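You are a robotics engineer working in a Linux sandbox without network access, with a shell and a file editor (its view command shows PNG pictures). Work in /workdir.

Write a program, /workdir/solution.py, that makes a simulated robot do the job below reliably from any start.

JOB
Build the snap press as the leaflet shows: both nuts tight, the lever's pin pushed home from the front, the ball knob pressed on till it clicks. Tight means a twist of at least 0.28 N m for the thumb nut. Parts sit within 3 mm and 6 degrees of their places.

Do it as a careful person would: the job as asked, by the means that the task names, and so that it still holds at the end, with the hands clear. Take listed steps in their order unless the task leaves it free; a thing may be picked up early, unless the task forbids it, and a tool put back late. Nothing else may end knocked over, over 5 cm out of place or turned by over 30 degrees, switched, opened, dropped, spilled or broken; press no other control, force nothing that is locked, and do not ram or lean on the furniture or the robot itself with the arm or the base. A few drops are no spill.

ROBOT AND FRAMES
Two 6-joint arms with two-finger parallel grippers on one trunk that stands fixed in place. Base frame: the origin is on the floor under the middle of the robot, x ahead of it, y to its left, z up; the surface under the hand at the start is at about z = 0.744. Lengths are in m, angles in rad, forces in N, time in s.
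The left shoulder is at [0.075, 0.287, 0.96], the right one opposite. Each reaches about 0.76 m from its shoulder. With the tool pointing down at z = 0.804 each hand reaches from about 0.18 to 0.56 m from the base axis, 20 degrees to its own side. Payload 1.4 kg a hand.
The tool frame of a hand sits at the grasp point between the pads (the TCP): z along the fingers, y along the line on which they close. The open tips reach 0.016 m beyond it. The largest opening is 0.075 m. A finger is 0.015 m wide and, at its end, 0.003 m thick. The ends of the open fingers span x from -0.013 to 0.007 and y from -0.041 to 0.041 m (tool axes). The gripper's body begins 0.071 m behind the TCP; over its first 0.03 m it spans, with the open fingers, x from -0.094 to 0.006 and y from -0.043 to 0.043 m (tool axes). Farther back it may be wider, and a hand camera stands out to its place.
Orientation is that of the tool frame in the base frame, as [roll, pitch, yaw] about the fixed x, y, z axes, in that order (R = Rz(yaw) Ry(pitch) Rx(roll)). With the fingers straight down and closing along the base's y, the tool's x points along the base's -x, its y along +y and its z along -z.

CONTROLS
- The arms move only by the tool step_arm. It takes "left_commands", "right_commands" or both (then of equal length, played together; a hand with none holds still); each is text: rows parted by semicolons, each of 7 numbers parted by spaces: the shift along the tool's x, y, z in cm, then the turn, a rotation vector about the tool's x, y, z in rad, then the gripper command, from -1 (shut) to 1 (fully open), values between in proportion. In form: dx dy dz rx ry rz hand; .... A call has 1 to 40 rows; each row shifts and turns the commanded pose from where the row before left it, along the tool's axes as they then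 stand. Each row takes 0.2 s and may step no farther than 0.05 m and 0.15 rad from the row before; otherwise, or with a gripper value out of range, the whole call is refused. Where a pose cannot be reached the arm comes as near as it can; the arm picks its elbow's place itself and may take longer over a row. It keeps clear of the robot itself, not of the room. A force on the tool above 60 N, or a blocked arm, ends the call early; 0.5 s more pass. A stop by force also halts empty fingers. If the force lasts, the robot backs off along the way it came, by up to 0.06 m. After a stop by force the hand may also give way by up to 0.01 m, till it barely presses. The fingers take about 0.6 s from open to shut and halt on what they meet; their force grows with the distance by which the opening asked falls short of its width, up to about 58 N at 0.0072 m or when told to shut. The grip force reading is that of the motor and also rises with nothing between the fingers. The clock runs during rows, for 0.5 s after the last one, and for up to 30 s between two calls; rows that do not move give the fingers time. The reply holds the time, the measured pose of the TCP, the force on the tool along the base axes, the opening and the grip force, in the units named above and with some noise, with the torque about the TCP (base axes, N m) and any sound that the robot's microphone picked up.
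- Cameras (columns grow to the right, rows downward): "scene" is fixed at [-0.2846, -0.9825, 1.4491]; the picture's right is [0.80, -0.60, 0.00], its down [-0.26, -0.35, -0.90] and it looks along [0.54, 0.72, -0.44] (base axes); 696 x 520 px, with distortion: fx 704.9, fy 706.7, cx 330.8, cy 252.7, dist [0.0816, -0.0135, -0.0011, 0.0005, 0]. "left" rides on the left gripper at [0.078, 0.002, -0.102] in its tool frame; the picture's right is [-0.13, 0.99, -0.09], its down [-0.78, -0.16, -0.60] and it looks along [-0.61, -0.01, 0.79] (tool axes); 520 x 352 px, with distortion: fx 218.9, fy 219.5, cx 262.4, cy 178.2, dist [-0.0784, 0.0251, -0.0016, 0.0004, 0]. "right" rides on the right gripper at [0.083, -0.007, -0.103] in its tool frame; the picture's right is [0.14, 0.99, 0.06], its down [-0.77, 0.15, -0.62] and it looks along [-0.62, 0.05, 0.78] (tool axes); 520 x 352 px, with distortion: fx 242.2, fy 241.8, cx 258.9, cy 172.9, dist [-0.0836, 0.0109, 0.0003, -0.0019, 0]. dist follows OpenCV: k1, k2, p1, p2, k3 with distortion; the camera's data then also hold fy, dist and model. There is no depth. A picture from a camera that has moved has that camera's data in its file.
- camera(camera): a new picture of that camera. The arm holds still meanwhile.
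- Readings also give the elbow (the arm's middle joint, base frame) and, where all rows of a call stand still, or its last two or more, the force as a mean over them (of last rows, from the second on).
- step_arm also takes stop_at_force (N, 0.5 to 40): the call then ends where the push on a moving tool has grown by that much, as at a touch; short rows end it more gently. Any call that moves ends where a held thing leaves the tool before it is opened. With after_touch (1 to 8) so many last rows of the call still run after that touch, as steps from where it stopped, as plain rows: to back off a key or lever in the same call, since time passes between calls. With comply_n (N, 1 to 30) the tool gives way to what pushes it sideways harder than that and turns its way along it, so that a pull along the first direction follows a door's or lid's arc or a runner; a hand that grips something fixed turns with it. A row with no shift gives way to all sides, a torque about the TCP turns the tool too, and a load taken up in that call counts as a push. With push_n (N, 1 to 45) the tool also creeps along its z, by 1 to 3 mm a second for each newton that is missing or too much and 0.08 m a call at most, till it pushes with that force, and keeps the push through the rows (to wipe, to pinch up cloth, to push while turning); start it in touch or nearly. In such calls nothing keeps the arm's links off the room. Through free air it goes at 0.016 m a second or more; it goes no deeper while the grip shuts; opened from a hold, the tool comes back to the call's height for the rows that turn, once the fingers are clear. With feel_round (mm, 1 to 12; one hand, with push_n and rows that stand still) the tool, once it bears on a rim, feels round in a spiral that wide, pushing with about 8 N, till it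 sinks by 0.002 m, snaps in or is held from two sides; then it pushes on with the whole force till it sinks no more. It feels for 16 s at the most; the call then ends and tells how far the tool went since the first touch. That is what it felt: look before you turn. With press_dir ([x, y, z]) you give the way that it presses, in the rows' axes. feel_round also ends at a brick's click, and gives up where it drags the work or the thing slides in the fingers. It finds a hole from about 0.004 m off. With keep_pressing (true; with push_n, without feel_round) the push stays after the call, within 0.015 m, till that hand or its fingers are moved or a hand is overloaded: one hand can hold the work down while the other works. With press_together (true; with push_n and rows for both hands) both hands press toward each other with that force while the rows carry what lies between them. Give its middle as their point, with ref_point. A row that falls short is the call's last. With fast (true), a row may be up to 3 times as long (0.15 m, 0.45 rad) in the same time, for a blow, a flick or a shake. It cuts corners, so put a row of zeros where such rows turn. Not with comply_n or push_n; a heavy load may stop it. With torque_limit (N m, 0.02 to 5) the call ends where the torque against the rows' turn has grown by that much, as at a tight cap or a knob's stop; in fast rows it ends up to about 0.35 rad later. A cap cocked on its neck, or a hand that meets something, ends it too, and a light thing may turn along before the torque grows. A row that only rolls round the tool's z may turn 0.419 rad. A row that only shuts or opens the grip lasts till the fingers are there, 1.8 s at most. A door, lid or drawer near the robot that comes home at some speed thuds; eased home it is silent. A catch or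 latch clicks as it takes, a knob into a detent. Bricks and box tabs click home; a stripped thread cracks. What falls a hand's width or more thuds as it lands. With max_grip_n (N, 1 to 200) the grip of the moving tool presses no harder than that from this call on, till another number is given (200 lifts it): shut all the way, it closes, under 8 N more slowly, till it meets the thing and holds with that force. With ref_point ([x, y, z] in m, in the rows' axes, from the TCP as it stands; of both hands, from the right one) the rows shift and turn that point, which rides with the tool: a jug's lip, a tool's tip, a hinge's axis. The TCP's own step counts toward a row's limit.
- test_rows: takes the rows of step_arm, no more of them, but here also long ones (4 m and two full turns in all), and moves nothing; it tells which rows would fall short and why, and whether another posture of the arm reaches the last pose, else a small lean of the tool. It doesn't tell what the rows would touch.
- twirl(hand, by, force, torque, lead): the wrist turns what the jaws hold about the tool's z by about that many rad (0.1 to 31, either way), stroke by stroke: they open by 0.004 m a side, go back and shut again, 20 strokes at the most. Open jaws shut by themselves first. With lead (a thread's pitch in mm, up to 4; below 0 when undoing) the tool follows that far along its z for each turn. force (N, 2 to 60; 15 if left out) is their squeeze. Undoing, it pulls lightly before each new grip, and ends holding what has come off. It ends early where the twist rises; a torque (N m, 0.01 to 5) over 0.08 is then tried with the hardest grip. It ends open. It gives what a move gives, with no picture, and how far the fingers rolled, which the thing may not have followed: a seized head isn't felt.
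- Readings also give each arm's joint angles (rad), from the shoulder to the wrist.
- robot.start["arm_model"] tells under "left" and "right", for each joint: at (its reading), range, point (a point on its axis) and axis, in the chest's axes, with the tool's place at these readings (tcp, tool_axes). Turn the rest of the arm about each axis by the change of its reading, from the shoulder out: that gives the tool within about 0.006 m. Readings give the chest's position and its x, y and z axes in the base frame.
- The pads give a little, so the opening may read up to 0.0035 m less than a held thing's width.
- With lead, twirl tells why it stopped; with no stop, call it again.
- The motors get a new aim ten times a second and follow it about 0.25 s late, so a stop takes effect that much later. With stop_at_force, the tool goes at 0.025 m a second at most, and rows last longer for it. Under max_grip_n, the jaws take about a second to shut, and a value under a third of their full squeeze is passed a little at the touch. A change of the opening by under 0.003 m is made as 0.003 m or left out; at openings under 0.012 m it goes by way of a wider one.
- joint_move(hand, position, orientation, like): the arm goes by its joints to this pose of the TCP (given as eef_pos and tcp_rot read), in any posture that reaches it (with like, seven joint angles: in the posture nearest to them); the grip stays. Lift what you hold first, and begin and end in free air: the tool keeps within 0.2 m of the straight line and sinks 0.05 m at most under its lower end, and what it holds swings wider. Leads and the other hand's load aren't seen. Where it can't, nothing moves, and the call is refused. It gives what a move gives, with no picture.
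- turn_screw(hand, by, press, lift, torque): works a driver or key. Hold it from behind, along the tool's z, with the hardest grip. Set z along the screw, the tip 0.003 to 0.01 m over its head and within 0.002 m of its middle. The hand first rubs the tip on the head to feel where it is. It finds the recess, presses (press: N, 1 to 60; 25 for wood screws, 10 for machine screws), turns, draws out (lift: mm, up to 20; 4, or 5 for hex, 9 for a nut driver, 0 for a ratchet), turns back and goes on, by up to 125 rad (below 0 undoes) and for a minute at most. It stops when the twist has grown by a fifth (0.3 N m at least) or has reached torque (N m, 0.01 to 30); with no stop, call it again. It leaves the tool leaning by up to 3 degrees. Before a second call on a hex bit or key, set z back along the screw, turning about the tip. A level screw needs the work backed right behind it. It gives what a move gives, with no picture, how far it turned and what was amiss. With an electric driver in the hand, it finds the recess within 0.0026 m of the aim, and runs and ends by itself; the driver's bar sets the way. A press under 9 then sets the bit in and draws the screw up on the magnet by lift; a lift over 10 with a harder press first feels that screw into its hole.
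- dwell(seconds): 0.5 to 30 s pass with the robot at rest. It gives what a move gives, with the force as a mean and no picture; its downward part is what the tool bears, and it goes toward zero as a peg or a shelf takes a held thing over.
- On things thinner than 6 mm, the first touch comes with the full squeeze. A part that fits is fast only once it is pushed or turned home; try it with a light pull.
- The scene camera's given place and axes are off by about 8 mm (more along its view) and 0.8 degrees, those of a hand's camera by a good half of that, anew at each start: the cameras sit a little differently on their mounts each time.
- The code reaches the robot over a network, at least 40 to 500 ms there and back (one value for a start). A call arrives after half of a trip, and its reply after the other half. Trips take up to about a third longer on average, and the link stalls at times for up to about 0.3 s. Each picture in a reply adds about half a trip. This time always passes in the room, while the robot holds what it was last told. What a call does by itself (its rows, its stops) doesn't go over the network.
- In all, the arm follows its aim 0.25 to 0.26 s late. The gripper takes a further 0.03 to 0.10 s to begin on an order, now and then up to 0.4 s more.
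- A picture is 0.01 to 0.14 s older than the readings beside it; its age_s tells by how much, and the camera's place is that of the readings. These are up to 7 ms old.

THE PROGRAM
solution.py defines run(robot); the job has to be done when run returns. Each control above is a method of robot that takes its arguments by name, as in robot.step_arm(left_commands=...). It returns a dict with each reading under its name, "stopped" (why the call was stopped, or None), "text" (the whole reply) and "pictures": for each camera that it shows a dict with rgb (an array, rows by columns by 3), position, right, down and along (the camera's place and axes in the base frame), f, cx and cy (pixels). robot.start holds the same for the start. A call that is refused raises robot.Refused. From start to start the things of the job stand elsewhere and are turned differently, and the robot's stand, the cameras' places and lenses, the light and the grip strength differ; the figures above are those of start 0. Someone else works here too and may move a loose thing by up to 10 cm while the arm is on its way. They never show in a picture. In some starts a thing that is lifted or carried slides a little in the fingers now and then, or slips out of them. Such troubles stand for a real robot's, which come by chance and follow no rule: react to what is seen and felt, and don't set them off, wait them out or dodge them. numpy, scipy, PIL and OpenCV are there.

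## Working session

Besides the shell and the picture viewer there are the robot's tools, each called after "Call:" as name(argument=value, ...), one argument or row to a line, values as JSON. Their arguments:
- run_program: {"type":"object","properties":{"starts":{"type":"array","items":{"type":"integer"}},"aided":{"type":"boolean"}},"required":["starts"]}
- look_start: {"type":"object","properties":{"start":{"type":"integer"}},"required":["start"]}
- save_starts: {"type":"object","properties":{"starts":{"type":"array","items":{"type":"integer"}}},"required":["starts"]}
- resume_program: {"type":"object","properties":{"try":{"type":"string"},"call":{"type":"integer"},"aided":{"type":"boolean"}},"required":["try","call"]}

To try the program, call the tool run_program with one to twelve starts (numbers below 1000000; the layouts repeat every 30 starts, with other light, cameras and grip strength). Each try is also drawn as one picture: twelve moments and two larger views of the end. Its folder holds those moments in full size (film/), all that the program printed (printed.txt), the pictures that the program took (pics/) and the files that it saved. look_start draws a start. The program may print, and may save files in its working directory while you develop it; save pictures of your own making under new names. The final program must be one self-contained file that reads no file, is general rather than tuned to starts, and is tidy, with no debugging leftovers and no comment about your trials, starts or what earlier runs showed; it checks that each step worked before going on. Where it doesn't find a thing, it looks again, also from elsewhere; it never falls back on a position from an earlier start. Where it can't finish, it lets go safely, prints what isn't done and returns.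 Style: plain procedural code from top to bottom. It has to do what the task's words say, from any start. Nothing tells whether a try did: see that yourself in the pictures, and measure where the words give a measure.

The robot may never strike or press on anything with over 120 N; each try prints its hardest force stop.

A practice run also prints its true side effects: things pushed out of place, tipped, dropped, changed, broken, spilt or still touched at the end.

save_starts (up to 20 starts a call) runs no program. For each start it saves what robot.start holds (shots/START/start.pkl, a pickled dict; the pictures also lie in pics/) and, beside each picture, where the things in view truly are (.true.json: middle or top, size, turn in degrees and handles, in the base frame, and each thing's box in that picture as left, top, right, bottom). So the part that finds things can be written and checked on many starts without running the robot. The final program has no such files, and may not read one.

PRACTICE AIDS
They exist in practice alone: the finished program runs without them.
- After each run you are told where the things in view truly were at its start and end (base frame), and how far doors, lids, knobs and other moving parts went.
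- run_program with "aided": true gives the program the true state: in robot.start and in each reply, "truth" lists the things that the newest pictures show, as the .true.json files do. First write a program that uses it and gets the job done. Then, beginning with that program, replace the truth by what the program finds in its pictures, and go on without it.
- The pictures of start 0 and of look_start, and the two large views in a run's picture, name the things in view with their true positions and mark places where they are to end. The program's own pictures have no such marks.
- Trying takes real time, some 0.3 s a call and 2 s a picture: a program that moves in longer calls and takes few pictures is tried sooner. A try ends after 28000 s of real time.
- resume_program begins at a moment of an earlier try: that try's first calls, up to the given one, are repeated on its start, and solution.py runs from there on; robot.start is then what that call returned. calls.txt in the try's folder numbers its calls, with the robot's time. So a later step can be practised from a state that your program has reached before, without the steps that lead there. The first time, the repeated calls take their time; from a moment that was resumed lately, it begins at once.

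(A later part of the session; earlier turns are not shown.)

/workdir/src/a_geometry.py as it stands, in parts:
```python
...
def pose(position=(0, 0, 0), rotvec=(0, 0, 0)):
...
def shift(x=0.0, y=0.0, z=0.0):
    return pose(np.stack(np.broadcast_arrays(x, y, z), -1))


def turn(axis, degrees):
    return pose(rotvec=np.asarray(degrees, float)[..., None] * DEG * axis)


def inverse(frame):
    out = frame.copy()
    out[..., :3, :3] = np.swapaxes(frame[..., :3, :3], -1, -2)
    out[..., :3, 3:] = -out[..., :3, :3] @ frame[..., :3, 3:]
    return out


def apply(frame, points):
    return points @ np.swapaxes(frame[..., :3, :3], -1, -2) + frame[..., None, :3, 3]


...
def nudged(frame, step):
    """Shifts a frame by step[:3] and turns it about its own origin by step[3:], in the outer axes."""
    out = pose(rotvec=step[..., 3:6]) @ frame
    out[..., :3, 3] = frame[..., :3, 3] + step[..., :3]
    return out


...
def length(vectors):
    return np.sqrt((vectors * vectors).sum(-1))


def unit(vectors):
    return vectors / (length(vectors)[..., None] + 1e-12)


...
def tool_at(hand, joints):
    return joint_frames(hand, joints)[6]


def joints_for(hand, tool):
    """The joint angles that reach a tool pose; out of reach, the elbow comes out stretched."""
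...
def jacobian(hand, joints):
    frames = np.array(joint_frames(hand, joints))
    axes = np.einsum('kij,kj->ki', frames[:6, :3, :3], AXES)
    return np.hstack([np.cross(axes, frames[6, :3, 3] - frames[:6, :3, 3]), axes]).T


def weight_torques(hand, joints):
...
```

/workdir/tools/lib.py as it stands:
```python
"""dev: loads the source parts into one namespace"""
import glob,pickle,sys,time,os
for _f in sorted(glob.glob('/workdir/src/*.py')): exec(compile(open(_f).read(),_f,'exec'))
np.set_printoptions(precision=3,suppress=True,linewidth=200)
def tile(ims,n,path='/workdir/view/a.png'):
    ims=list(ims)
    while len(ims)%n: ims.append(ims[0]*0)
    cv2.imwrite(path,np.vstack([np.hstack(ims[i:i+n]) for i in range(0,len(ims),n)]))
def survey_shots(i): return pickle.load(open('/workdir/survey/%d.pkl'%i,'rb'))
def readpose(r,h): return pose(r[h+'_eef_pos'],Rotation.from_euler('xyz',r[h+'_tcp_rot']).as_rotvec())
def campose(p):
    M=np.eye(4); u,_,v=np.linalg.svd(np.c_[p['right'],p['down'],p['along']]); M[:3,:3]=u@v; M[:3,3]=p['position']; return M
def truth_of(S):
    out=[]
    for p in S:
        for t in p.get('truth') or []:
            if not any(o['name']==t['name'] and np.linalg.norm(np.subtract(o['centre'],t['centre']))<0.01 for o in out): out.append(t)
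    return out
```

View /workdir/view/a.png

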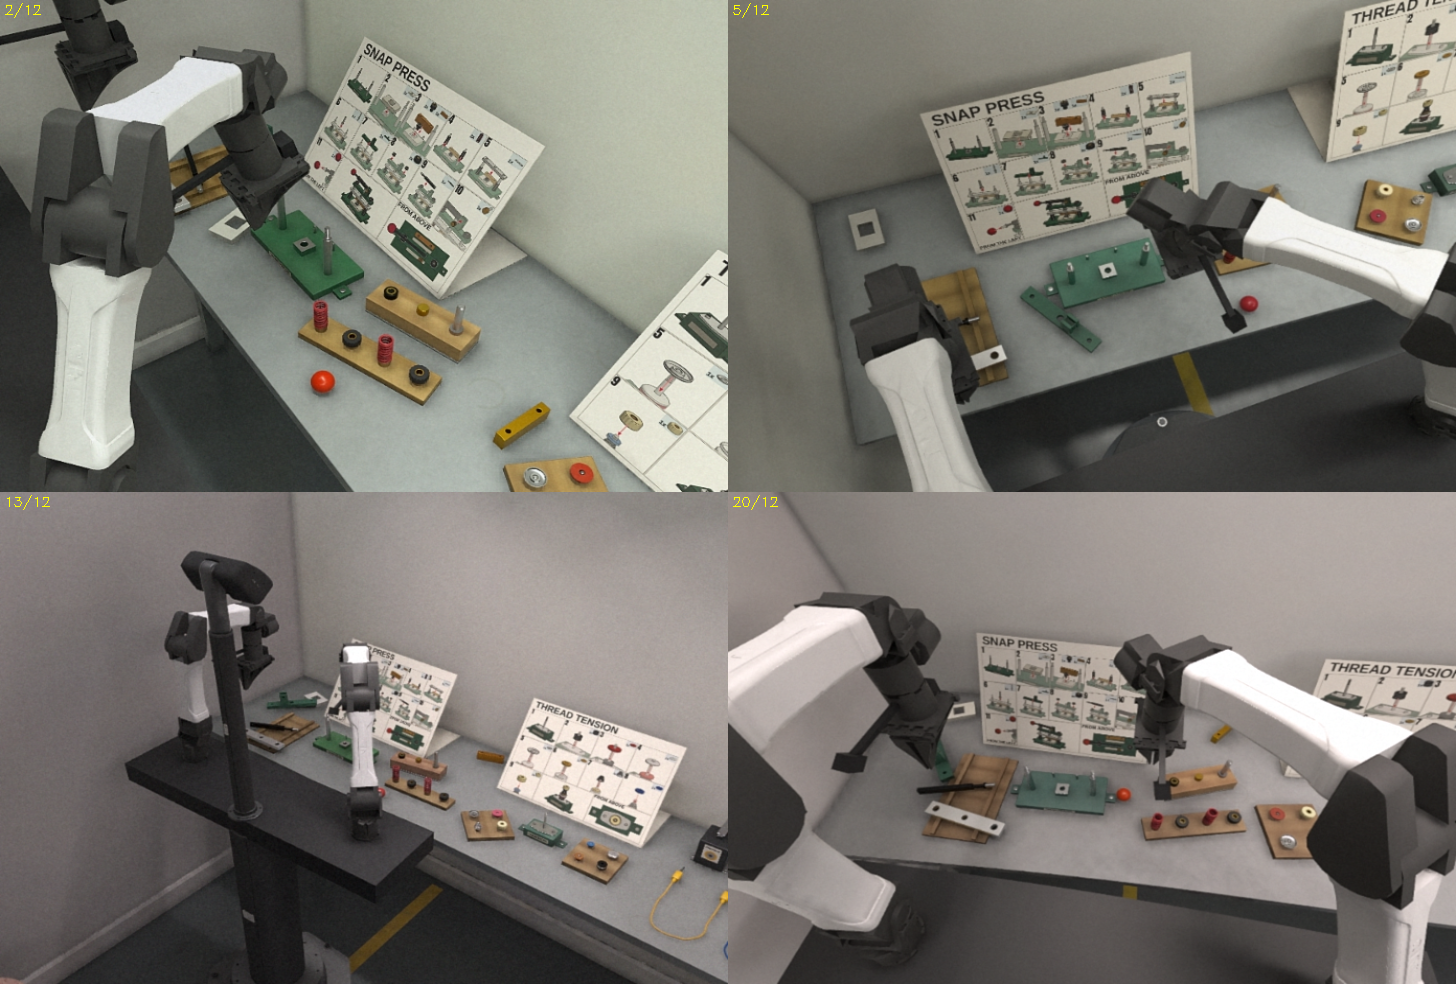

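```bash
cd /workdir; cat > src/b_shapes.py <<'E'
# ---------------------------------------------------------------- shapes
# A piece is (solids, edges). A solid is (planes, centre, projector, radius): the inside of its
# planes and of a ball or cylinder. An edge row holds a point, the tangent, the normals of the two
# faces, and the radius by which the outline of something round stands off from that point.


def edge_rows(points, tangents, first=(0, 0, 0), second=(0, 0, 0), radius=0.0):
    columns = np.broadcast_arrays(points, tangents, first, second)
    return np.hstack([*columns, np.full((len(columns[0]), 1), radius)])


def line(a, b, first=(0, 0, 0), second=(0, 0, 0), radius=0.0):
    a, b = np.array([a, b], float)
    count = int(np.clip(length(b - a) / 2.5, 1, 40))
    return edge_rows(a + np.outer((np.arange(count) + 0.5) / count, b - a), unit(b - a), first, second, radius)


def spokes(radius, axis):
    angles = np.linspace(0, 360, int(8 + 1.6 * radius), endpoint=False)
    return apply(turn(axis, angles), np.roll(axis, 1)[None])[:, 0]


def prism(corners):
    corners = np.array(list(corners), float)
    planes = np.unique(ConvexHull(corners).equations.round(6) + 0.0, axis=0)
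    touches = np.abs(corners @ planes[:, :3].T + planes[:, 3]) < 0.01
    edges = []
    for i, j in itertools.combinations(range(len(planes)), 2):
        ends = corners[touches[:, i] & touches[:, j]]
        if len(ends) == 2:
            edges.append(line(*ends, planes[i, :3], planes[j, :3]))
    centre = corners.mean(0)
    return [(planes, centre, np.eye(3), length(corners - centre).max())], edges


def box(xs, ys, zs):
    return prism(itertools.product(xs, ys, zs))


def rod(radius, span, at=(0, 0, 0), axis=EZ):
    ends, out = at + np.outer(span, axis), spokes(radius, axis)
    planes = np.array([[*-axis, ends[0] @ axis], [*axis, -ends[1] @ axis]])
    edges = [edge_rows(end + radius * out, np.cross(axis, out), cap[:3], out) for end, cap in zip(ends, planes)]
    edges += [line(*ends, radius=side * radius) for side in (-1, 1)]
    return [(planes, ends.mean(0), np.eye(3) - np.outer(axis, axis), radius)], edges


def bore(radius, span, at=(0, 0, 0), axis=EZ):
    out = spokes(radius, axis)
    return [], [edge_rows(at + level * axis + radius * out, np.cross(axis, out), side * axis, side * axis)
                for level, side in zip(span, (-1, 1))]


def window(half, span):
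    corners = half * np.array([(1, 1), (-1, 1), (-1, -1), (1, -1)])
    return [], [line((*corners[k - 1], level), (*corners[k], level), side * EZ, side * EZ)
                for k in range(4) for level, side in zip(span, (-1, 1))]


def ball(radius, height):
    tangents = Rotation.random(48, 0).apply(EX)
    return [(np.array([[0, 0, -1, 0]]), height * EZ, np.eye(3), radius)], [edge_rows(height * EZ, tangents, radius=radius)]


def distance_to(solids, points):
    """A lower bound of the distance; negative inside."""
    return np.min([np.maximum((points @ planes[:, :3].T + planes[:, 3]).max(-1), length((points - centre) @ projector) - radius)
                   for planes, centre, projector, radius in solids], 0)


def shape(colour, *pieces):
    """The colour is that of the first piece."""
    solids = [solid for piece in pieces for solid in piece[0]]
    edges = np.vstack([rows for piece in pieces for rows in piece[1]])
    filled = sum(distance_to(solids, edges[:, :3] + a * edges[:, 6:9] + b * edges[:, 9:12]) < -0.05
                 for a, b in ((0.3, 0.3), (0.3, -0.3), (-0.3, 0.3)))
    edges = RANDOM.permutation(edges[(filled % 2 == 0) | (edges[:, 12] != 0)])
    girth = np.abs(edges[:, 12:]) * np.sqrt(np.maximum(1 - edges[:, 3:6] ** 2, 0))
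    low, high = (edges[:, :3] - girth).min(0), (edges[:, :3] + girth).max(0)
    inside = RANDOM.uniform(low, high, (4000, 3))
    return dict(colour=colour, solids=solids, edges=edges, low=low, high=high,
                inside=inside[distance_to(solids[:1], inside) < -1][:24])


RANDOM = np.random.default_rng(0)
POSTS = [(0, 70, 0), (0, -70, 0)]
PIVOT = (0, -24, 47)
LEAFLET = shape('white', prism((x + dx, y, z) for x, z in ((0, 2), (115, 270)) for dx in (0, 3) for y in (-214, 214)),
                (box((0, 196), (-214, 214), (0, 4))[0], []))
SHAPES = {
    'base': shape('green', box((-47.5, 51), (-100, 100), (0, 17)), box((-12, 12), (-122, 122), (0, 7)),
                  box((-14, 14), (-14, 14), (17, 31)), bore(6.1, (17, 31)),
                  *[rod(7, (17, 102), at) for at in POSTS], *[rod(3.7, (102, 127), at) for at in POSTS],
                  rod(2.6, (17, 35), (39, 28, 0)), rod(2.6, (17, 35), (39, -28, 0))),
    'die table': shape('white', box((-26, 26), (-42, 42), (0, 14)), window(14.5, (0, 14))),
    'lower die': shape('dark', rod(11, (0, 11)), rod(5.6, (-13, 0))),
    'fence': shape('yellow', box((-8, 8), (-42, 42), (0, 27)), bore(3.3, (0, 27), (0, 28, 0)), bore(3.3, (0, 27), (0, -28, 0))),
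    'spring': shape('red', rod(10.2, (0, 50))),
    'guide bar': shape('white', box((-15, 15), (-88, 88), (0, 12)), bore(6.4, (0, 12)), *[bore(7.5, (0, 12), at) for at in POSTS]),
    'ram': shape('steel', rod(6, (8, 62)), rod(10, (0, 8)), rod(6, (-26, 0))),
    'head': shape('green', box((-15, 15), (-88, 88), (0, 14)), box((5.5, 12), (-37, -13), (14, 58)),
                  box((-12, -5.5), (-37, -13), (14, 58)), box((-5.5, 5.5), (-37, -13), (14, 37)),
                  bore(6.4, (0, 14)), bore(4.1, (-12, 12), PIVOT, EX), *[bore(4.4, (0, 14), at) for at in POSTS]),
    'nut': shape('dark', rod(13.2, (0, 13)), bore(5.8, (0, 13)), bore(4.3, (0, 13))),
    'lever': shape('dark', box((-5, 5), (-9, 110), (-9, 9)), bore(4.2, (-5, 5), axis=EX),
                   rod(5, (110, 133), axis=EY), rod(8, (133, 138), axis=EY), rod(5, (138, 158), axis=EY)),
    'pin': shape('yellow', rod(9, (0, 14)), rod(3.7, (-27, 0))),
    'knob': shape('red', ball(16.6, 13.8)),
    'rack': shape('wood', box((-28, 28), (-84, 84), (0, 36))),
    'peg board': shape('wood', box((-26, 26), (-108, 108), (0, 13.5))),
    'parts board': shape('wood', box((-114, 114), (-72, 72), (0, 8)), box((-114, 114), (40, 52), (8, 18.5)),
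                         box((-114, 114), (-52, -40), (8, 18.5))),
    'other board': shape('wood', box((-57, 57), (-57, 57), (0, 13.5)), (box((-46, 46), (-46, 46), (13.5, 42))[0], [])),
    'leaflet': LEAFLET,
}
FINGER_RIM = np.array([(6, 0, 16), (6, 3, 16), (7, 5, 3), (7, 8, -10), (8, 15, -30)], float)
FINGER = prism([(6, 0, 16), (-6, 0, 16), (6, 3, 16), (-6, 3, 16), (-50, 0, -45), (-50, 21, -45),
                (10, 0, -62), (10, 27, -62), (-56, 0, -62), (-56, 27, -62)])[0]
PALM = box((-94, 11), (-52, 52), (-190, -59))[0]


E
cat > src/c_belief.py <<'E'
# ---------------------------------------------------------------- what is known
# A thing has a frame (in the room, or in the hand that holds it) and a size. An arm has errors:
# 6 joint offsets, 4 sags, 6 for its foot, 7 that change as it moves, and 6 for its camera's mount.

ARM_DOUBT = np.r_[[0.02] * 3, [0.05] * 3, 0.001, 0.001, 0.005, 0.005, [0.006] * 3, [0.015] * 3,
                  0.0025, [0.0004] * 3, [0.002] * 3, [0.003] * 3, [0.007] * 3]
PLAY = slice(16, 23)
arms = {}
things = {}
state = {}


def begin(robot):
    things.clear()
    state.update(robot=robot, shots=[], spread=np.diag(np.r_[ARM_DOUBT, ARM_DOUBT, np.zeros(7 * 22)] ** 2))
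    for k, hand in enumerate(HANDS):
        arms[hand] = dict(errors=np.zeros(len(ARM_DOUBT)), slots=np.arange(len(ARM_DOUBT)) + k * len(ARM_DOUBT))
        arms[hand]['errors'][6:10] = 0.0012, 0.0012, 0.008, 0.008
    take_readings(robot.start)
    for hand, arm in arms.items():
        arm['mount'] = inverse(arm['read']) @ camera_reading(robot.start['pictures'][hand])


def camera_reading(picture):
    axes = Rotation.from_matrix(np.c_[picture['right'], picture['down'], picture['along']])
    return pose(picture['position'], axes.as_rotvec())


def take_readings(reply):
    for hand, arm in arms.items():
        read = pose(reply[hand + '_eef_pos'], Rotation.from_euler('xyz', reply[hand + '_tcp_rot']).as_rotvec())
        joints = joints_for(hand, read)
        moved = np.abs(joints - arm.get('joints', joints))
        arm.update(read=read, joints=joints, width=reply[hand + '_width'], squeeze=reply[hand + '_grip_force'],
                   force=np.array(reply.get(hand + '_mean force', reply[hand + '_ft_force'])),
                   torque=np.array(reply[hand + '_ft_torque']))
        sag = np.diag(weight_torques(hand, joints))[:, 1:5]
        arm['to_joints'] = np.hstack([np.eye(6), sag, np.zeros((6, 6)), np.eye(6, 1), np.zeros((6, 12))])
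        arm['to_tool'] = np.hstack([np.zeros((6, 10)), lever_arm(read[:3, 3] - FOOT[hand]), np.eye(6, 13, 1)])
        kept = np.exp(-np.maximum(np.r_[moved[0], [moved.sum() / 40] * 6] - 0.0002, 0) / 0.02)
        slots, spread = arm['slots'][PLAY], state['spread']
        arm['errors'][PLAY] *= kept
        spread[slots] *= kept[:, None]
        spread[:, slots] *= kept
        spread[slots, slots] += (1 - kept ** 2) * ARM_DOUBT[PLAY] ** 2
    correct(np.zeros(len(state['spread'])))


def lever_arm(offset):
    """Carries a small step of a rigid body over to a point that lies at this offset."""
    out = np.eye(6)
    out[:3, 3:] = np.cross(offset, np.eye(3))
    return out


def in_axes_of(frame):
    out = np.eye(7)
    out[:6, :6] = np.kron(np.eye(2), frame[:3, :3].T)
    return out


def correct(change):
    for hand, arm in arms.items():
        errors = arm['errors'] = arm['errors'] + change[arm['slots']]
        arm['tool'] = nudged(tool_at(hand, arm['joints'] + arm['to_joints'] @ errors), arm['to_tool'] @ errors)
    for thing in things.values():
        step = change[thing['slots']]
        thing['frame'] = nudged(thing['frame'], step)
        thing['size'] *= 1 + step[6]


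def fuse(slopes, surprise, noise):
    """The Kalman update by a measurement that differs by surprise from what was expected."""
    cross = slopes @ state['spread']
    gain = np.linalg.solve(cross @ slopes.T + np.diag(np.square(noise) + np.zeros(len(slopes))), cross).T
    spread = state['spread'] - gain @ cross
    state['spread'] = (spread + spread.T) / 2
    correct(gain @ surprise)


def camera_frame(hand):
    arm = arms[hand]
    return arm['tool'] @ nudged(arm['mount'], arm['errors'][-6:])


def frame_of(name):
    thing = things[name]
    return arms[thing['hand']]['tool'] @ thing['frame'] if thing['hand'] else thing['frame']


def tool_slopes(hand, point):
    """How a point that rides with the tool shifts and turns with each unknown."""
    arm = arms[hand]
    out = np.zeros((7, len(state['spread'])))
    out[:6, arm['slots']] = lever_arm(point - arm['tool'][:3, 3]) @ (jacobian(hand, arm['joints']) @ arm['to_joints'] + arm['to_tool'])
    return out


def camera_slopes(hand, point):
    out = tool_slopes(hand, point)
    out[:6, arms[hand]['slots'][-6:]] = lever_arm(point - camera_frame(hand)[:3, 3]) @ in_axes_of(arms[hand]['tool']).T[:6, :6]
    return out


def slopes_of(name, point=None):
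    thing, origin = things[name], frame_of(name)[:3, 3]
    out = np.eye(7, len(state['spread']), thing['slots'][0])
    if thing['hand']:
        out = in_axes_of(arms[thing['hand']]['tool']).T @ out + tool_slopes(thing['hand'], origin)
    if point is not None:
        out[:6] = lever_arm(point - origin) @ out[:6]
    return out


def believe(name, frame, size, slopes, doubt, hand=None):
    """Sets a thing anew: it follows the other unknowns by slopes, and is doubted beyond that."""
    slots = 2 * len(ARM_DOUBT) + 7 * len(things) + np.arange(7)
    thing = things.setdefault(name, dict(slots=slots, shape=SHAPES[kind_of(name)], built=False))
    if hand:
        frame, slopes = inverse(arms[hand]['tool']) @ frame, in_axes_of(arms[hand]['tool']) @ slopes
    thing.update(frame=frame, size=size, hand=hand, lost=False)
    spread, slots = state['spread'], thing['slots']
    cross = slopes @ spread
    spread[slots], spread[:, slots] = cross, cross.T
    spread[np.ix_(slots, slots)] = cross @ slopes.T
    loosen(name, doubt)


def loosen(name, doubt):
    slots = things[name]['slots']
    state['spread'][slots, slots] += np.square(doubt) + 1e-12


def doubt_of(across, up, tilt, yaw, size=0.0):
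    """From mm and degrees."""
    return np.array([across * MM, across * MM, up * MM, tilt * DEG, tilt * DEG, yaw * DEG, size])


def believe_on(name, support, place, doubt):
    """Sets a thing at a place (mm) in the frame of its support."""
    frame = placed(support, place)
    believe(name, frame, things[support]['size'], slopes_of(support, frame[:3, 3]), doubt)


def scaled(place, size):
    out = place.copy()
    out[..., :3, 3] *= size * MM
    return out


def placed(support, place):
    return frame_of(support) @ scaled(place, things[support]['size'])


def kind_of(name):
    return name.rstrip(' 12')


def present():
    return [name for name, thing in things.items() if not thing['lost']]


def table_height():
    return things['base']['frame'][2, 3]


E
cat > src/d_vision.py <<'E'
# ---------------------------------------------------------------- pictures

CANVAS = np.array([580, 390])
MIRROR = np.diag([1.0, -1, 1, 1])


def develop(hand, picture):
    """Undoes the distortion and works out the edges and colours of a picture."""
    lens = np.array([[picture['f'], 0, picture['cx']], [0, picture['fy'], picture['cy']], [0, 0, 1]])
    ideal = np.array([[picture['f'], 0, CANVAS[0] / 2], [0, picture['f'], CANVAS[1] / 2], [0, 0, 1]])
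    maps = cv2.initUndistortRectifyMap(lens, np.array(picture['dist']), None, ideal, tuple(CANVAS), cv2.CV_32FC1)
    rgb = cv2.remap(np.float32(picture['rgb']), *maps, cv2.INTER_CUBIC, borderMode=cv2.BORDER_REPLICATE)
    valid = cv2.remap(np.ones(picture['rgb'].shape[:2], np.uint8), *maps, cv2.INTER_NEAREST)
    shot = dict(hand=hand, f=picture['f'], rgb=rgb, camera=camera_frame(hand), seen={})
    columns, rows = np.meshgrid(np.arange(2, CANVAS[0], 5), np.arange(2, CANVAS[1], 5))
    rays = np.c_[(np.c_[columns.ravel(), rows.ravel()] - CANVAS / 2) / shot['f'], np.ones(rows.size)]
    own = hidden(shot['camera'][:3, 3], apply(shot['camera'], rays), gripper_solids(hand)).reshape(rows.shape)
    shot['valid'] = cv2.erode(valid, np.ones((9, 9)), borderValue=0)
    shot['clear'] = np.float32(cv2.erode(np.uint8(~own).repeat(5, 0).repeat(5, 1), np.ones((9, 9))) * shot['valid'])
    rgb = np.maximum(rgb, 0) * (120 / np.median(rgb[shot['clear'] > 0][::7] + 1, axis=0))
    grey = rgb @ np.float32([0.3, 0.59, 0.11])
    shot['image'] = cv2.GaussianBlur(np.dstack([grey, 0.7 * (rgb[..., 0] - grey), 0.5 * (rgb[..., 2] - grey)]), (0, 0), 0.5)
    red, green, blue = np.moveaxis(np.log(cv2.GaussianBlur(rgb, (0, 0), 1) + 8), 2, 0)
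    plain = ramp(np.abs(red - green) + np.abs(green - blue), 0.5, 0.25)
    light = green - np.log(128)
    shot['colours'] = dict(
        green=ramp(green - red, 0.12, 0.3), red=ramp(red - green, 0.5, 0.8) * ramp(green - blue, 1.0, 0.6),
        yellow=ramp(green - blue, 0.4, 0.9), wood=ramp(red - blue, 0.25, 0.5) * ramp(red - green, 0.8, 0.55),
        white=ramp(light, -0.1, 0.3) * plain, dark=ramp(np.maximum(red, green) - np.log(128), -0.3, -0.8), steel=plain)
    smooth = cv2.GaussianBlur(shot['image'], (0, 0), 0.7)
    gx, gy = cv2.Sobel(smooth, -1, 1, 0) / 8, cv2.Sobel(smooth, -1, 0, 1) / 8
    xx, xy, yy = (gx * gx).sum(2), (gx * gy).sum(2), (gy * gy).sum(2)
    shot['lines'] = np.dstack([xx - yy, 2 * xy]) * (shot['valid'] / (xx + yy + 16))[..., None]
    return shot


def ramp(values, none, full):
    return np.float32(np.clip((values - none) / (full - none), 0, 1))


def sample(image, pixels, method=cv2.INTER_LINEAR):
    return cv2.remap(image, np.float32(np.clip(pixels, -50, 1000)), None, method)


def gripper_solids(hand):
    tool, half = arms[hand]['tool'], shift(y=arms[hand]['width'] / 2)
    return [(PALM, tool, 1), (FINGER, tool @ half, 1), (FINGER, tool @ MIRROR @ half, 1)]


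def hidden(eye, points, bodies, grown=-0.15):
    """Which points lie behind one of the bodies (solids, frame, size), these being grown by some mm."""
    out = np.zeros(len(points), bool)
    for solids, frame, size in bodies:
        local = apply(inverse(frame), np.vstack([eye, points])) / (size * MM)
        start, rays = local[0], local[1:] - local[0]
        end = 1 - 1.2 / length(rays)
        for planes, centre, projector, radius in solids:
            origin, course = (start - centre) @ projector, rays @ projector
            a, b = (course * course).sum(1), course @ origin
            root = np.sqrt(np.maximum(b * b - a * (origin @ origin - (radius + grown) ** 2), 0))
            if root.any():
                rates = planes[:, :3] @ rays.T + 1e-9
                crossing = (grown - planes[:, :3] @ start - planes[:, 3])[:, None] / rates
                enter = np.maximum(np.where(rates < 0, crossing, 0).max(0), (-b - root) / a)
                leave = np.minimum(np.where(rates > 0, crossing, 1).min(0), (-b + root) / a)
                out |= enter < np.minimum(leave, end)
    return out


def outline(edges, frame, size, f):
    """Projects edges by frames in the camera's axes: points, pixels, normals, and which face the camera."""
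    rotation = np.swapaxes(frame[..., :3, :3], -1, -2)
    points, tangents = apply(frame, edges[:, :3] * float(size * MM)), edges[:, 3:6] @ rotation
    towards = -(points @ frame[..., :3, :3])
    facing = ((towards * edges[:, 6:9]).sum(-1) >= 0) | ((towards * edges[:, 9:12]).sum(-1) >= 0)
    if edges[:, 12].any():
        sideways, radius = np.cross(tangents, points), edges[:, 12] * float(size * MM)
        points = points + sideways * (radius / np.sqrt(np.maximum((sideways * sideways).sum(-1) - radius ** 2, 1e-5)))[..., None]
    flat = points[..., :2] / np.maximum(points[..., 2:], 0.02)
    normals = unit(tangents[..., :2] - flat * tangents[..., 2:])[..., ::-1] * np.float32([1, -1])
    return points, flat * f + np.float32(CANVAS / 2), normals, facing & (points[..., 2] > 0.03)


def doubled(normals):
    return np.stack([normals[..., 0] ** 2 - normals[..., 1] ** 2, 2 * normals[..., 0] * normals[..., 1]], -1)


def visible_edges(shot, edges, frame, size, bodies):
    camera = shot['camera']
    points, pixels, normals, shown = outline(edges, inverse(camera) @ frame, size, shot['f'])
    shown &= sample(shot['valid'], pixels[None], cv2.INTER_NEAREST)[0] > 0
    if shown.any():
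        points = apply(camera, points[shown])
        shown[shown] = ~(hidden(camera[:3, 3], points, bodies) | hidden(camera[:3, 3], points, shot['grippers'], 1.2))
    cells = np.c_[pixels // 3, doubled(normals) > 0.5][shown] @ [4000, 4, 2, 1]
    return edges[shown][np.sort(np.unique(cells, return_index=True)[1])][:260]


def all_bodies(without=()):
    return [(things[name]['shape']['solids'], frame_of(name), things[name]['size']) for name in present() if name not in without]


def nearest_edges(shot, pixels, normals, reach):
    """How far along its normal each pixel is from an edge in the picture, and how clear that edge is."""
    steps = np.arange(-reach - 1, reach + 1.01, 0.5)
    across = pixels[:, None] + steps[:, None] * normals[:, None]
    along = (normals[:, ::-1] * [1, -1])[:, None]
    profile = sum(sample(shot['image'], across + k * along, cv2.INTER_CUBIC) for k in (-1, 0, 1)) / 3
    slope = length(profile[:, 2:] - profile[:, :-2])
    before, here, after, steps = slope[:, :-2], slope[:, 1:-1], slope[:, 2:], steps[2:-2]
    clarity = ((here > before) & (here >= after) & (here > 2.5)) * here / (here + 5)
    best = np.arange(len(pixels)), (clarity * np.exp(-(steps / reach) ** 2)).argmax(1)
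    return (steps + 0.25 * np.clip((before - after) / np.minimum(before - 2 * here + after, -1e-6), -1, 1))[best], clarity[best]


def fit_edges(shot, edges, frame, size, spread):
    """The step of a frame (camera's axes) and size that lays the edges on the picture's; its weight; the share that fits."""
    def project(step):
        moved = nudged(frame, step)
        points, pixels, normals, _ = outline(edges, moved, size * (1 + step[6]), shot['f'])
        offsets = (points - moved[:3, 3])[:, None]
        motion = np.hstack([np.eye(3) + 0 * offsets, np.cross(np.eye(3), offsets), offsets]) / points[:, None, 2:]
        return pixels, normals, shot['f'] * motion[..., :2] - (pixels - CANVAS / 2)[:, None] * motion[..., 2:]

    root = np.linalg.cholesky(spread + 1e-11 * np.eye(7))
    best = np.zeros(7)
    pixels, normals, flow = project(best)
    scatter = np.sqrt(np.einsum('nik,ij,njk->', flow, spread, flow) / len(flow) / 2)
    if scatter > 1.2:
        tries = 1.2 * RANDOM.normal(size=(int(min(200 * scatter, 2000)), 7))
        for blur in np.geomspace(min(scatter / 2 + 0.5, 5), 1, 5):
            lines = sample(cv2.GaussianBlur(shot['lines'], (0, 0), blur), pixels[:120] + np.tensordot(tries @ root.T, flow[:120], (1, 1)))
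            merit = (lines * doubled(normals[:120])).sum(2).mean(1) - 0.001 * (tries * tries).sum(1)
            tries = np.tile(tries[np.argsort(-merit)[:10]], (30, 1))
            tries[10:] += RANDOM.normal(size=(290, 7)) * 0.6 * blur / scatter
        best = tries[0]
    for reach in (3, 2, 1.5):
        pixels, normals, flow = project(root @ best)
        offsets, clarity = nearest_edges(shot, pixels, normals, reach)
        slopes = (flow * normals[:, None]).sum(2)
        rows = slopes @ root
        wanted = offsets + rows @ best
        for tolerance in (reach, reach / 2, 0.6):
            agree = clarity / (1 + ((wanted - rows @ best) / tolerance) ** 2) ** 2
            weights = agree / (0.3 ** 2 * (1 + len(agree) / 30))
            best = np.linalg.solve((rows.T * weights) @ rows + np.eye(7), (rows.T * weights) @ wanted)
    share = np.mean(clarity * (np.abs(wanted - rows @ best) < 0.7))
    return root @ best, (slopes.T * weights) @ slopes, (slopes.T * weights) @ wanted, share, length(best)


def fuse_fit(slopes, weight, pull):
    values, vectors = np.linalg.eigh(weight)
    values = np.sqrt(np.maximum(values, 1e-3))
    fuse((vectors * values).T @ slopes, pull @ vectors / values, 1.0)


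def fit_fingers(shot):
    """Corrects the camera's mount by the outline of the empty fingers."""
    hand = shot['hand']
    tool, camera = arms[hand]['tool'], camera_frame(hand)
    rims = [(FINGER_RIM + EY * arms[hand]['width'] / MM / 2) * [1, side, 1] for side in (-1, 1)]
    edges = np.vstack([line(a, b) for rim in rims for a, b in [*zip(rim, rim[1:]), rim[:2], rim[:2]]])
    slopes = in_axes_of(camera) @ (tool_slopes(hand, tool[:3, 3]) - camera_slopes(hand, tool[:3, 3]))
    _, weight, pull, share, _ = fit_edges(shot, edges, inverse(camera) @ tool, 1, slopes @ state['spread'] @ slopes.T)
    if share > 0.6:
        fuse_fit(slopes, weight, pull)
    return share


def fit_thing(shot, name, least=0.4):
    """Fits a thing to a picture. Gives the share of its edges that fit, or None if too few are in view."""
    thing, frame = things[name], frame_of(name)
    camera = shot['camera'] = camera_frame(shot['hand'])
    shot['grippers'] = gripper_solids('left') + gripper_solids('right')
    edges = visible_edges(shot, thing['shape']['edges'], frame, thing['size'], all_bodies())
    if len(edges) < max(14, 0.1 * len(thing['shape']['edges'])):
        return None
    slopes = in_axes_of(camera) @ (slopes_of(name) - camera_slopes(shot['hand'], frame[:3, 3]))
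    _, weight, pull, share, strain = fit_edges(shot, edges, inverse(camera) @ frame, thing['size'], slopes @ state['spread'] @ slopes.T)
    if share > least:
        fuse_fit(slopes, weight, pull)
        shot['camera'] = camera_frame(shot['hand'])
    shot['seen'][name] = share
    shot.setdefault('strain', {})[name] = strain
    return share


E
cat >> tools/lib.py <<'E'
def draw(shot,k=2,names=None,extra=None):
    im=cv2.resize(np.uint8(np.clip(shot['rgb'][:,:,::-1],0,255)),None,fx=k,fy=k,interpolation=cv2.INTER_CUBIC)
    def dots(u,col):
        for a in u: cv2.circle(im,tuple(np.round(((a+.5)*k-.5)*8).astype(int).tolist()),5,col,-1,cv2.LINE_AA,3)
    for n in (present() if names is None else names):
        t=things[n]; e=visible_edges(shot,t['shape']['edges'],frame_of(n),t['size'],all_bodies())
        if len(e): dots(outline(e,inverse(shot['camera'])@frame_of(n),t['size'],shot['f'])[1],(0,255,255) if shot['seen'].get(n,1)>0.4 else (255,0,255))
    if extra is not None: dots(extra,(255,255,0))
    return np.ascontiguousarray(im[::-1,::-1])
class Fake: pass
def fake_begin(S):
    r=Fake(); r.start=dict(S[0]['state'],pictures={'left':S[0],'right':S[1]}); begin(r)
E
cat > tools/f1.py <<'E'
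# finger outline: fit the rim to all 60 cameras
from lib import *
import lib
ims=[]
for i in (2,5,13):
    S=survey_shots(i); fake_begin(S)
    for j in (0,1,4,5):
        p=S[j]; take_readings(p['state']); h=p['name']; sh=develop(h,p); sh['grippers']=[]
        rims=[(FINGER_RIM+EY*arms[h]['width']/MM/2)*[1,s,1] for s in(-1,1)]; e=np.vstack([line(a,b) for r in rims for a,b in zip(r,r[1:])])
        print(fit_fingers(sh),arms[h]['errors'][-6:]*1000)
        u=outline(e,inverse(camera_frame(h))@arms[h]['tool'],1,sh['f'])[1]
        sh['rgb']=sh['rgb']*1.0; sh['rgb'][...,2]+=40*(1-sh['clear'])
        im=draw(sh,2,extra=u); c=((CANVAS-u.mean(0))*2).astype(int); ims.append(im[c[1]-110:c[1]+90,c[0]-220:c[0]+220])
tile(ims,4)
E
cd tools; time python f1.py
```

```text
0.49613205 [0. 0. 0. 0. 0. 0.]
0.88116765 [  1.102   0.533  -2.61   -2.027 -21.103   0.84 ]
0.7205768 [ 1.736  1.157  4.927 -1.227 -0.374 -0.386]
0.6658198 [  1.358   0.948  -1.81   -0.981 -24.78    3.179]
0.7840368 [  6.562  -1.144  -3.745   2.482 -17.235  -0.766]
0.8946397 [  1.457   1.135  -3.24   -3.853 -20.661  -2.597]
0.6520471 [  6.62   -1.264  -2.835   2.383 -20.067  -1.516]
0.749482 [  1.739   1.498  -2.706  -3.531 -24.089  -0.139]
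0.83655113 [ -0.531   0.322   3.573   5.456 -17.382  -3.235]
0.78640777 [  2.128  -3.161   2.624  -6.779 -15.182   7.316]
0.6950238 [ -0.235   0.332   4.219   7.551 -21.264  -4.165]
0.6481022 [  2.347  -3.222   4.164  -5.215 -21.04    5.489]
real	0m1.205s
user	0m1.210s
sys	0m0.128s
```

View /workdir/view/a.png

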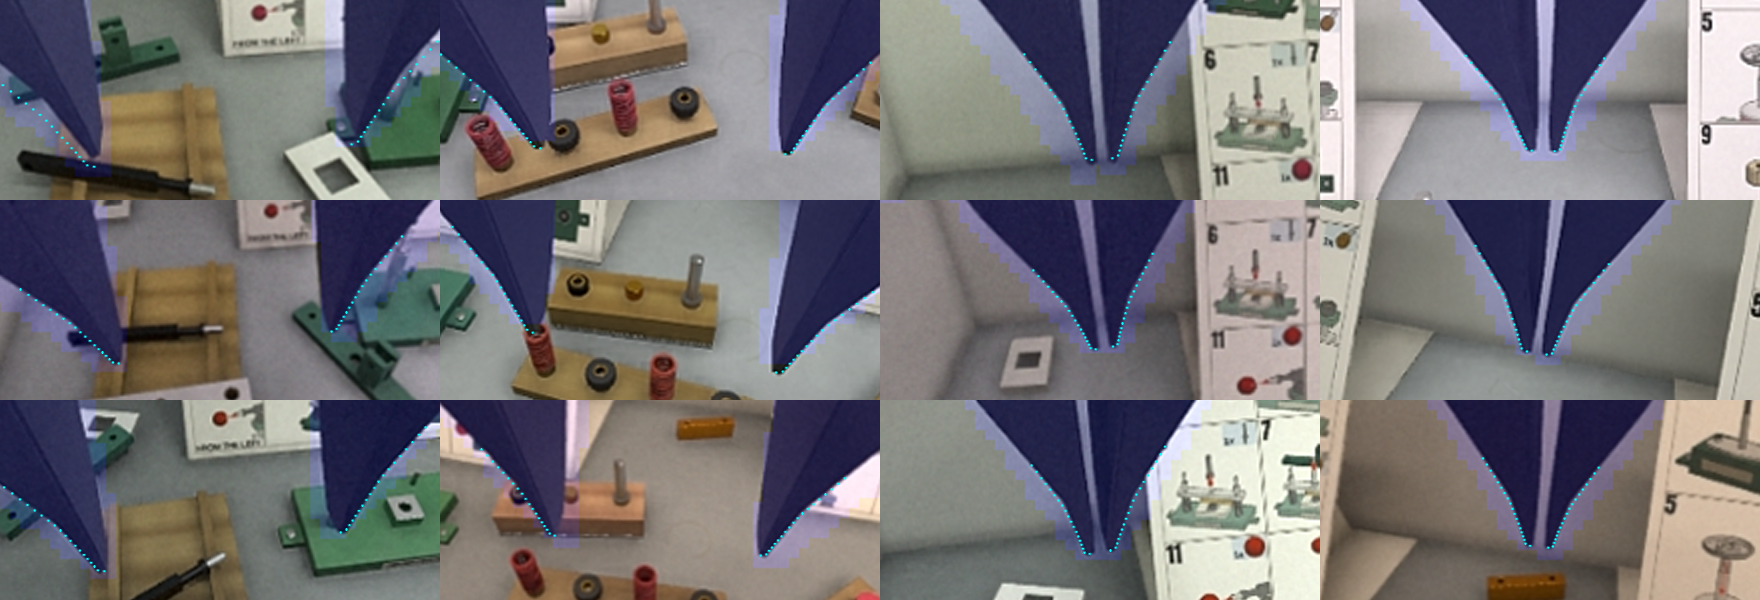

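```bash
cd /workdir; cat > tools/f2.py <<'E'
from lib import *
from scipy.optimize import least_squares
import scipy.sparse as sp
Z=np.array([16,2,-8,-18,-30.]); cams=[]
def rim_edges(v,w):
    R=np.vstack([[v[0],v[10],16],np.c_[v[:5],v[5:10],Z]]); o=[]
    for s in(-1,1):
        r=(R+EY*w/MM/2)*[1,s,1]
        for k,(a,b) in enumerate(zip(r,r[1:])):
            t=np.array([.45,.5,.55]) if k==0 else (np.arange(5)+.5)/5
            o.append(edge_rows(a+np.outer(t,b-a),unit(b-a)))
    return np.vstack(o)
for i in range(30):
    S=survey_shots(i); fake_begin(S); sh={h:[] for h in HANDS}
    for j in (4,5,2,3,0,1,6,7):
        p=S[j]; take_readings(p['state']); h=p['name']; s=develop(h,p); q=fit_fingers(s)
        if j in(2,3,4,5): sh[h].append((dict(image=s['image'],f=s['f']),arms[h]['width'],q))
    for h in HANDS:
        if min(x[2] for x in sh[h])>0.5: cams.append([arms[h]['mount'],arms[h]['errors'][-6:].copy(),sh[h]])
print(len(cams))
x=np.r_[[6,7,7,7,8],[3,5,7.5,11,15],0,np.concatenate([c[1] for c in cams])/np.tile(ARM_DOUBT[-6:],len(cams))]
def proj(x,k):
    m,_,ss=cams[k]; G=inverse(nudged(m,x[11+6*k:17+6*k]*ARM_DOUBT[-6:]))
    return [outline(rim_edges(x[:11],w),G,1,s['f'])[1:3] for s,w,_ in ss]
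for reach in(3,2,1.5):
    M=[[(u,n,*nearest_edges(s[0],u,n,reach)) for (u,n),s in zip(proj(x,k),c[2])] for k,c in enumerate(cams)]
    def res(x):
        o=np.concatenate([(((u1-u)*n).sum(1)-d)*w/0.3 for k in range(len(cams)) for (u1,_),(u,n,d,w) in zip(proj(x,k),M[k])])
        return np.r_[np.sign(o)*np.sqrt(np.log1p(o*o)),x[11:]]
    n=len(cams); A=sp.bmat([[np.ones((92*n,11)),sp.kron(sp.eye(n),np.ones((92,6)))],[None,sp.eye(6*n)]])
    r=least_squares(res,x,jac_sparsity=A,max_nfev=25); x=r.x; e=x[11:].reshape(-1,6)*ARM_DOUBT[-6:]*1000
    print(x[:11],np.median(np.abs(r.fun[:92*n]))*.3,e.mean(0),e.std(0))
E
cd tools; time python f2.py
```

```text
60
[ 6.472  6.322  6.223  6.578  6.494  2.755  5.389  6.985 10.338 15.481 55.341] 0.07915061583451224 [ 0.     0.745 -0.068 -0.194 -0.003 -0.328] [4.305 3.19  4.438 4.72  4.067 4.253]
[ 6.632  6.332  6.203  6.685  6.485  2.778  5.48   7.201 10.464 15.798 55.446] 0.06623406530071686 [-0.     0.744  0.532 -0.235  0.259 -0.263] [4.323 3.189 4.392 4.722 4.158 4.322]
[ 6.639  6.342  6.25   6.725  6.47   2.888  5.575  7.285 10.667 16.023 55.462] 0.05999491859898594 [-0.001  0.742  1.008 -0.224  0.458 -0.295] [4.337 3.189 4.382 4.772 4.112 4.33 ]
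real	0m54.694s
user	0m54.690s
sys	0m0.775s
```

```bash
cd /workdir/tools; sed -i 's/\[0.003\] \* 3, \[0.007\] \* 3/[0.0045] * 3, [0.006] * 3/' ../src/c_belief.py; sed -i 's/^FINGER_RIM = .*/FINGER_RIM = np.array([(6.5, 0, 16), (6.5, 2.8, 16), (6.5, 5.4, 2), (6.5, 7.0, -8), (6.5, 10.3, -18), (6.5, 15.5, -30)])/' ../src/b_shapes.py; sed -i 's/\[\[v\[0\],v\[10\],16\],np.c_\[v\[:5\]/[[6.5,0,16],np.c_[[6.5]*5/; s/max_nfev=25/max_nfev=12/' f2.py; time python f2.py
```

```text
60
[ 6.     7.     7.     7.     8.     2.735  5.331  6.841 10.377 15.484  0.   ] 0.0792620231641454 [ 0.026  0.75  -0.197 -0.195  0.453 -0.268] [4.315 3.209 4.419 4.568 4.103 4.164]
[ 6.     7.     7.     7.     8.     2.736  5.325  6.904 10.365 15.552  0.   ] 0.07532644151394328 [ 0.075  0.755 -0.128 -0.186  0.008 -0.225] [4.317 3.215 4.418 4.515 4.073 4.16 ]
[ 6.     7.     7.     7.     8.     2.734  5.327  6.897 10.358 15.542  0.   ] 0.07503579654160304 [ 0.055  0.749 -0.159 -0.217  0.22  -0.25 ] [4.318 3.212 4.418 4.541 4.065 4.159]
real	0m28.501s
user	0m30.360s
sys	0m0.644s
```

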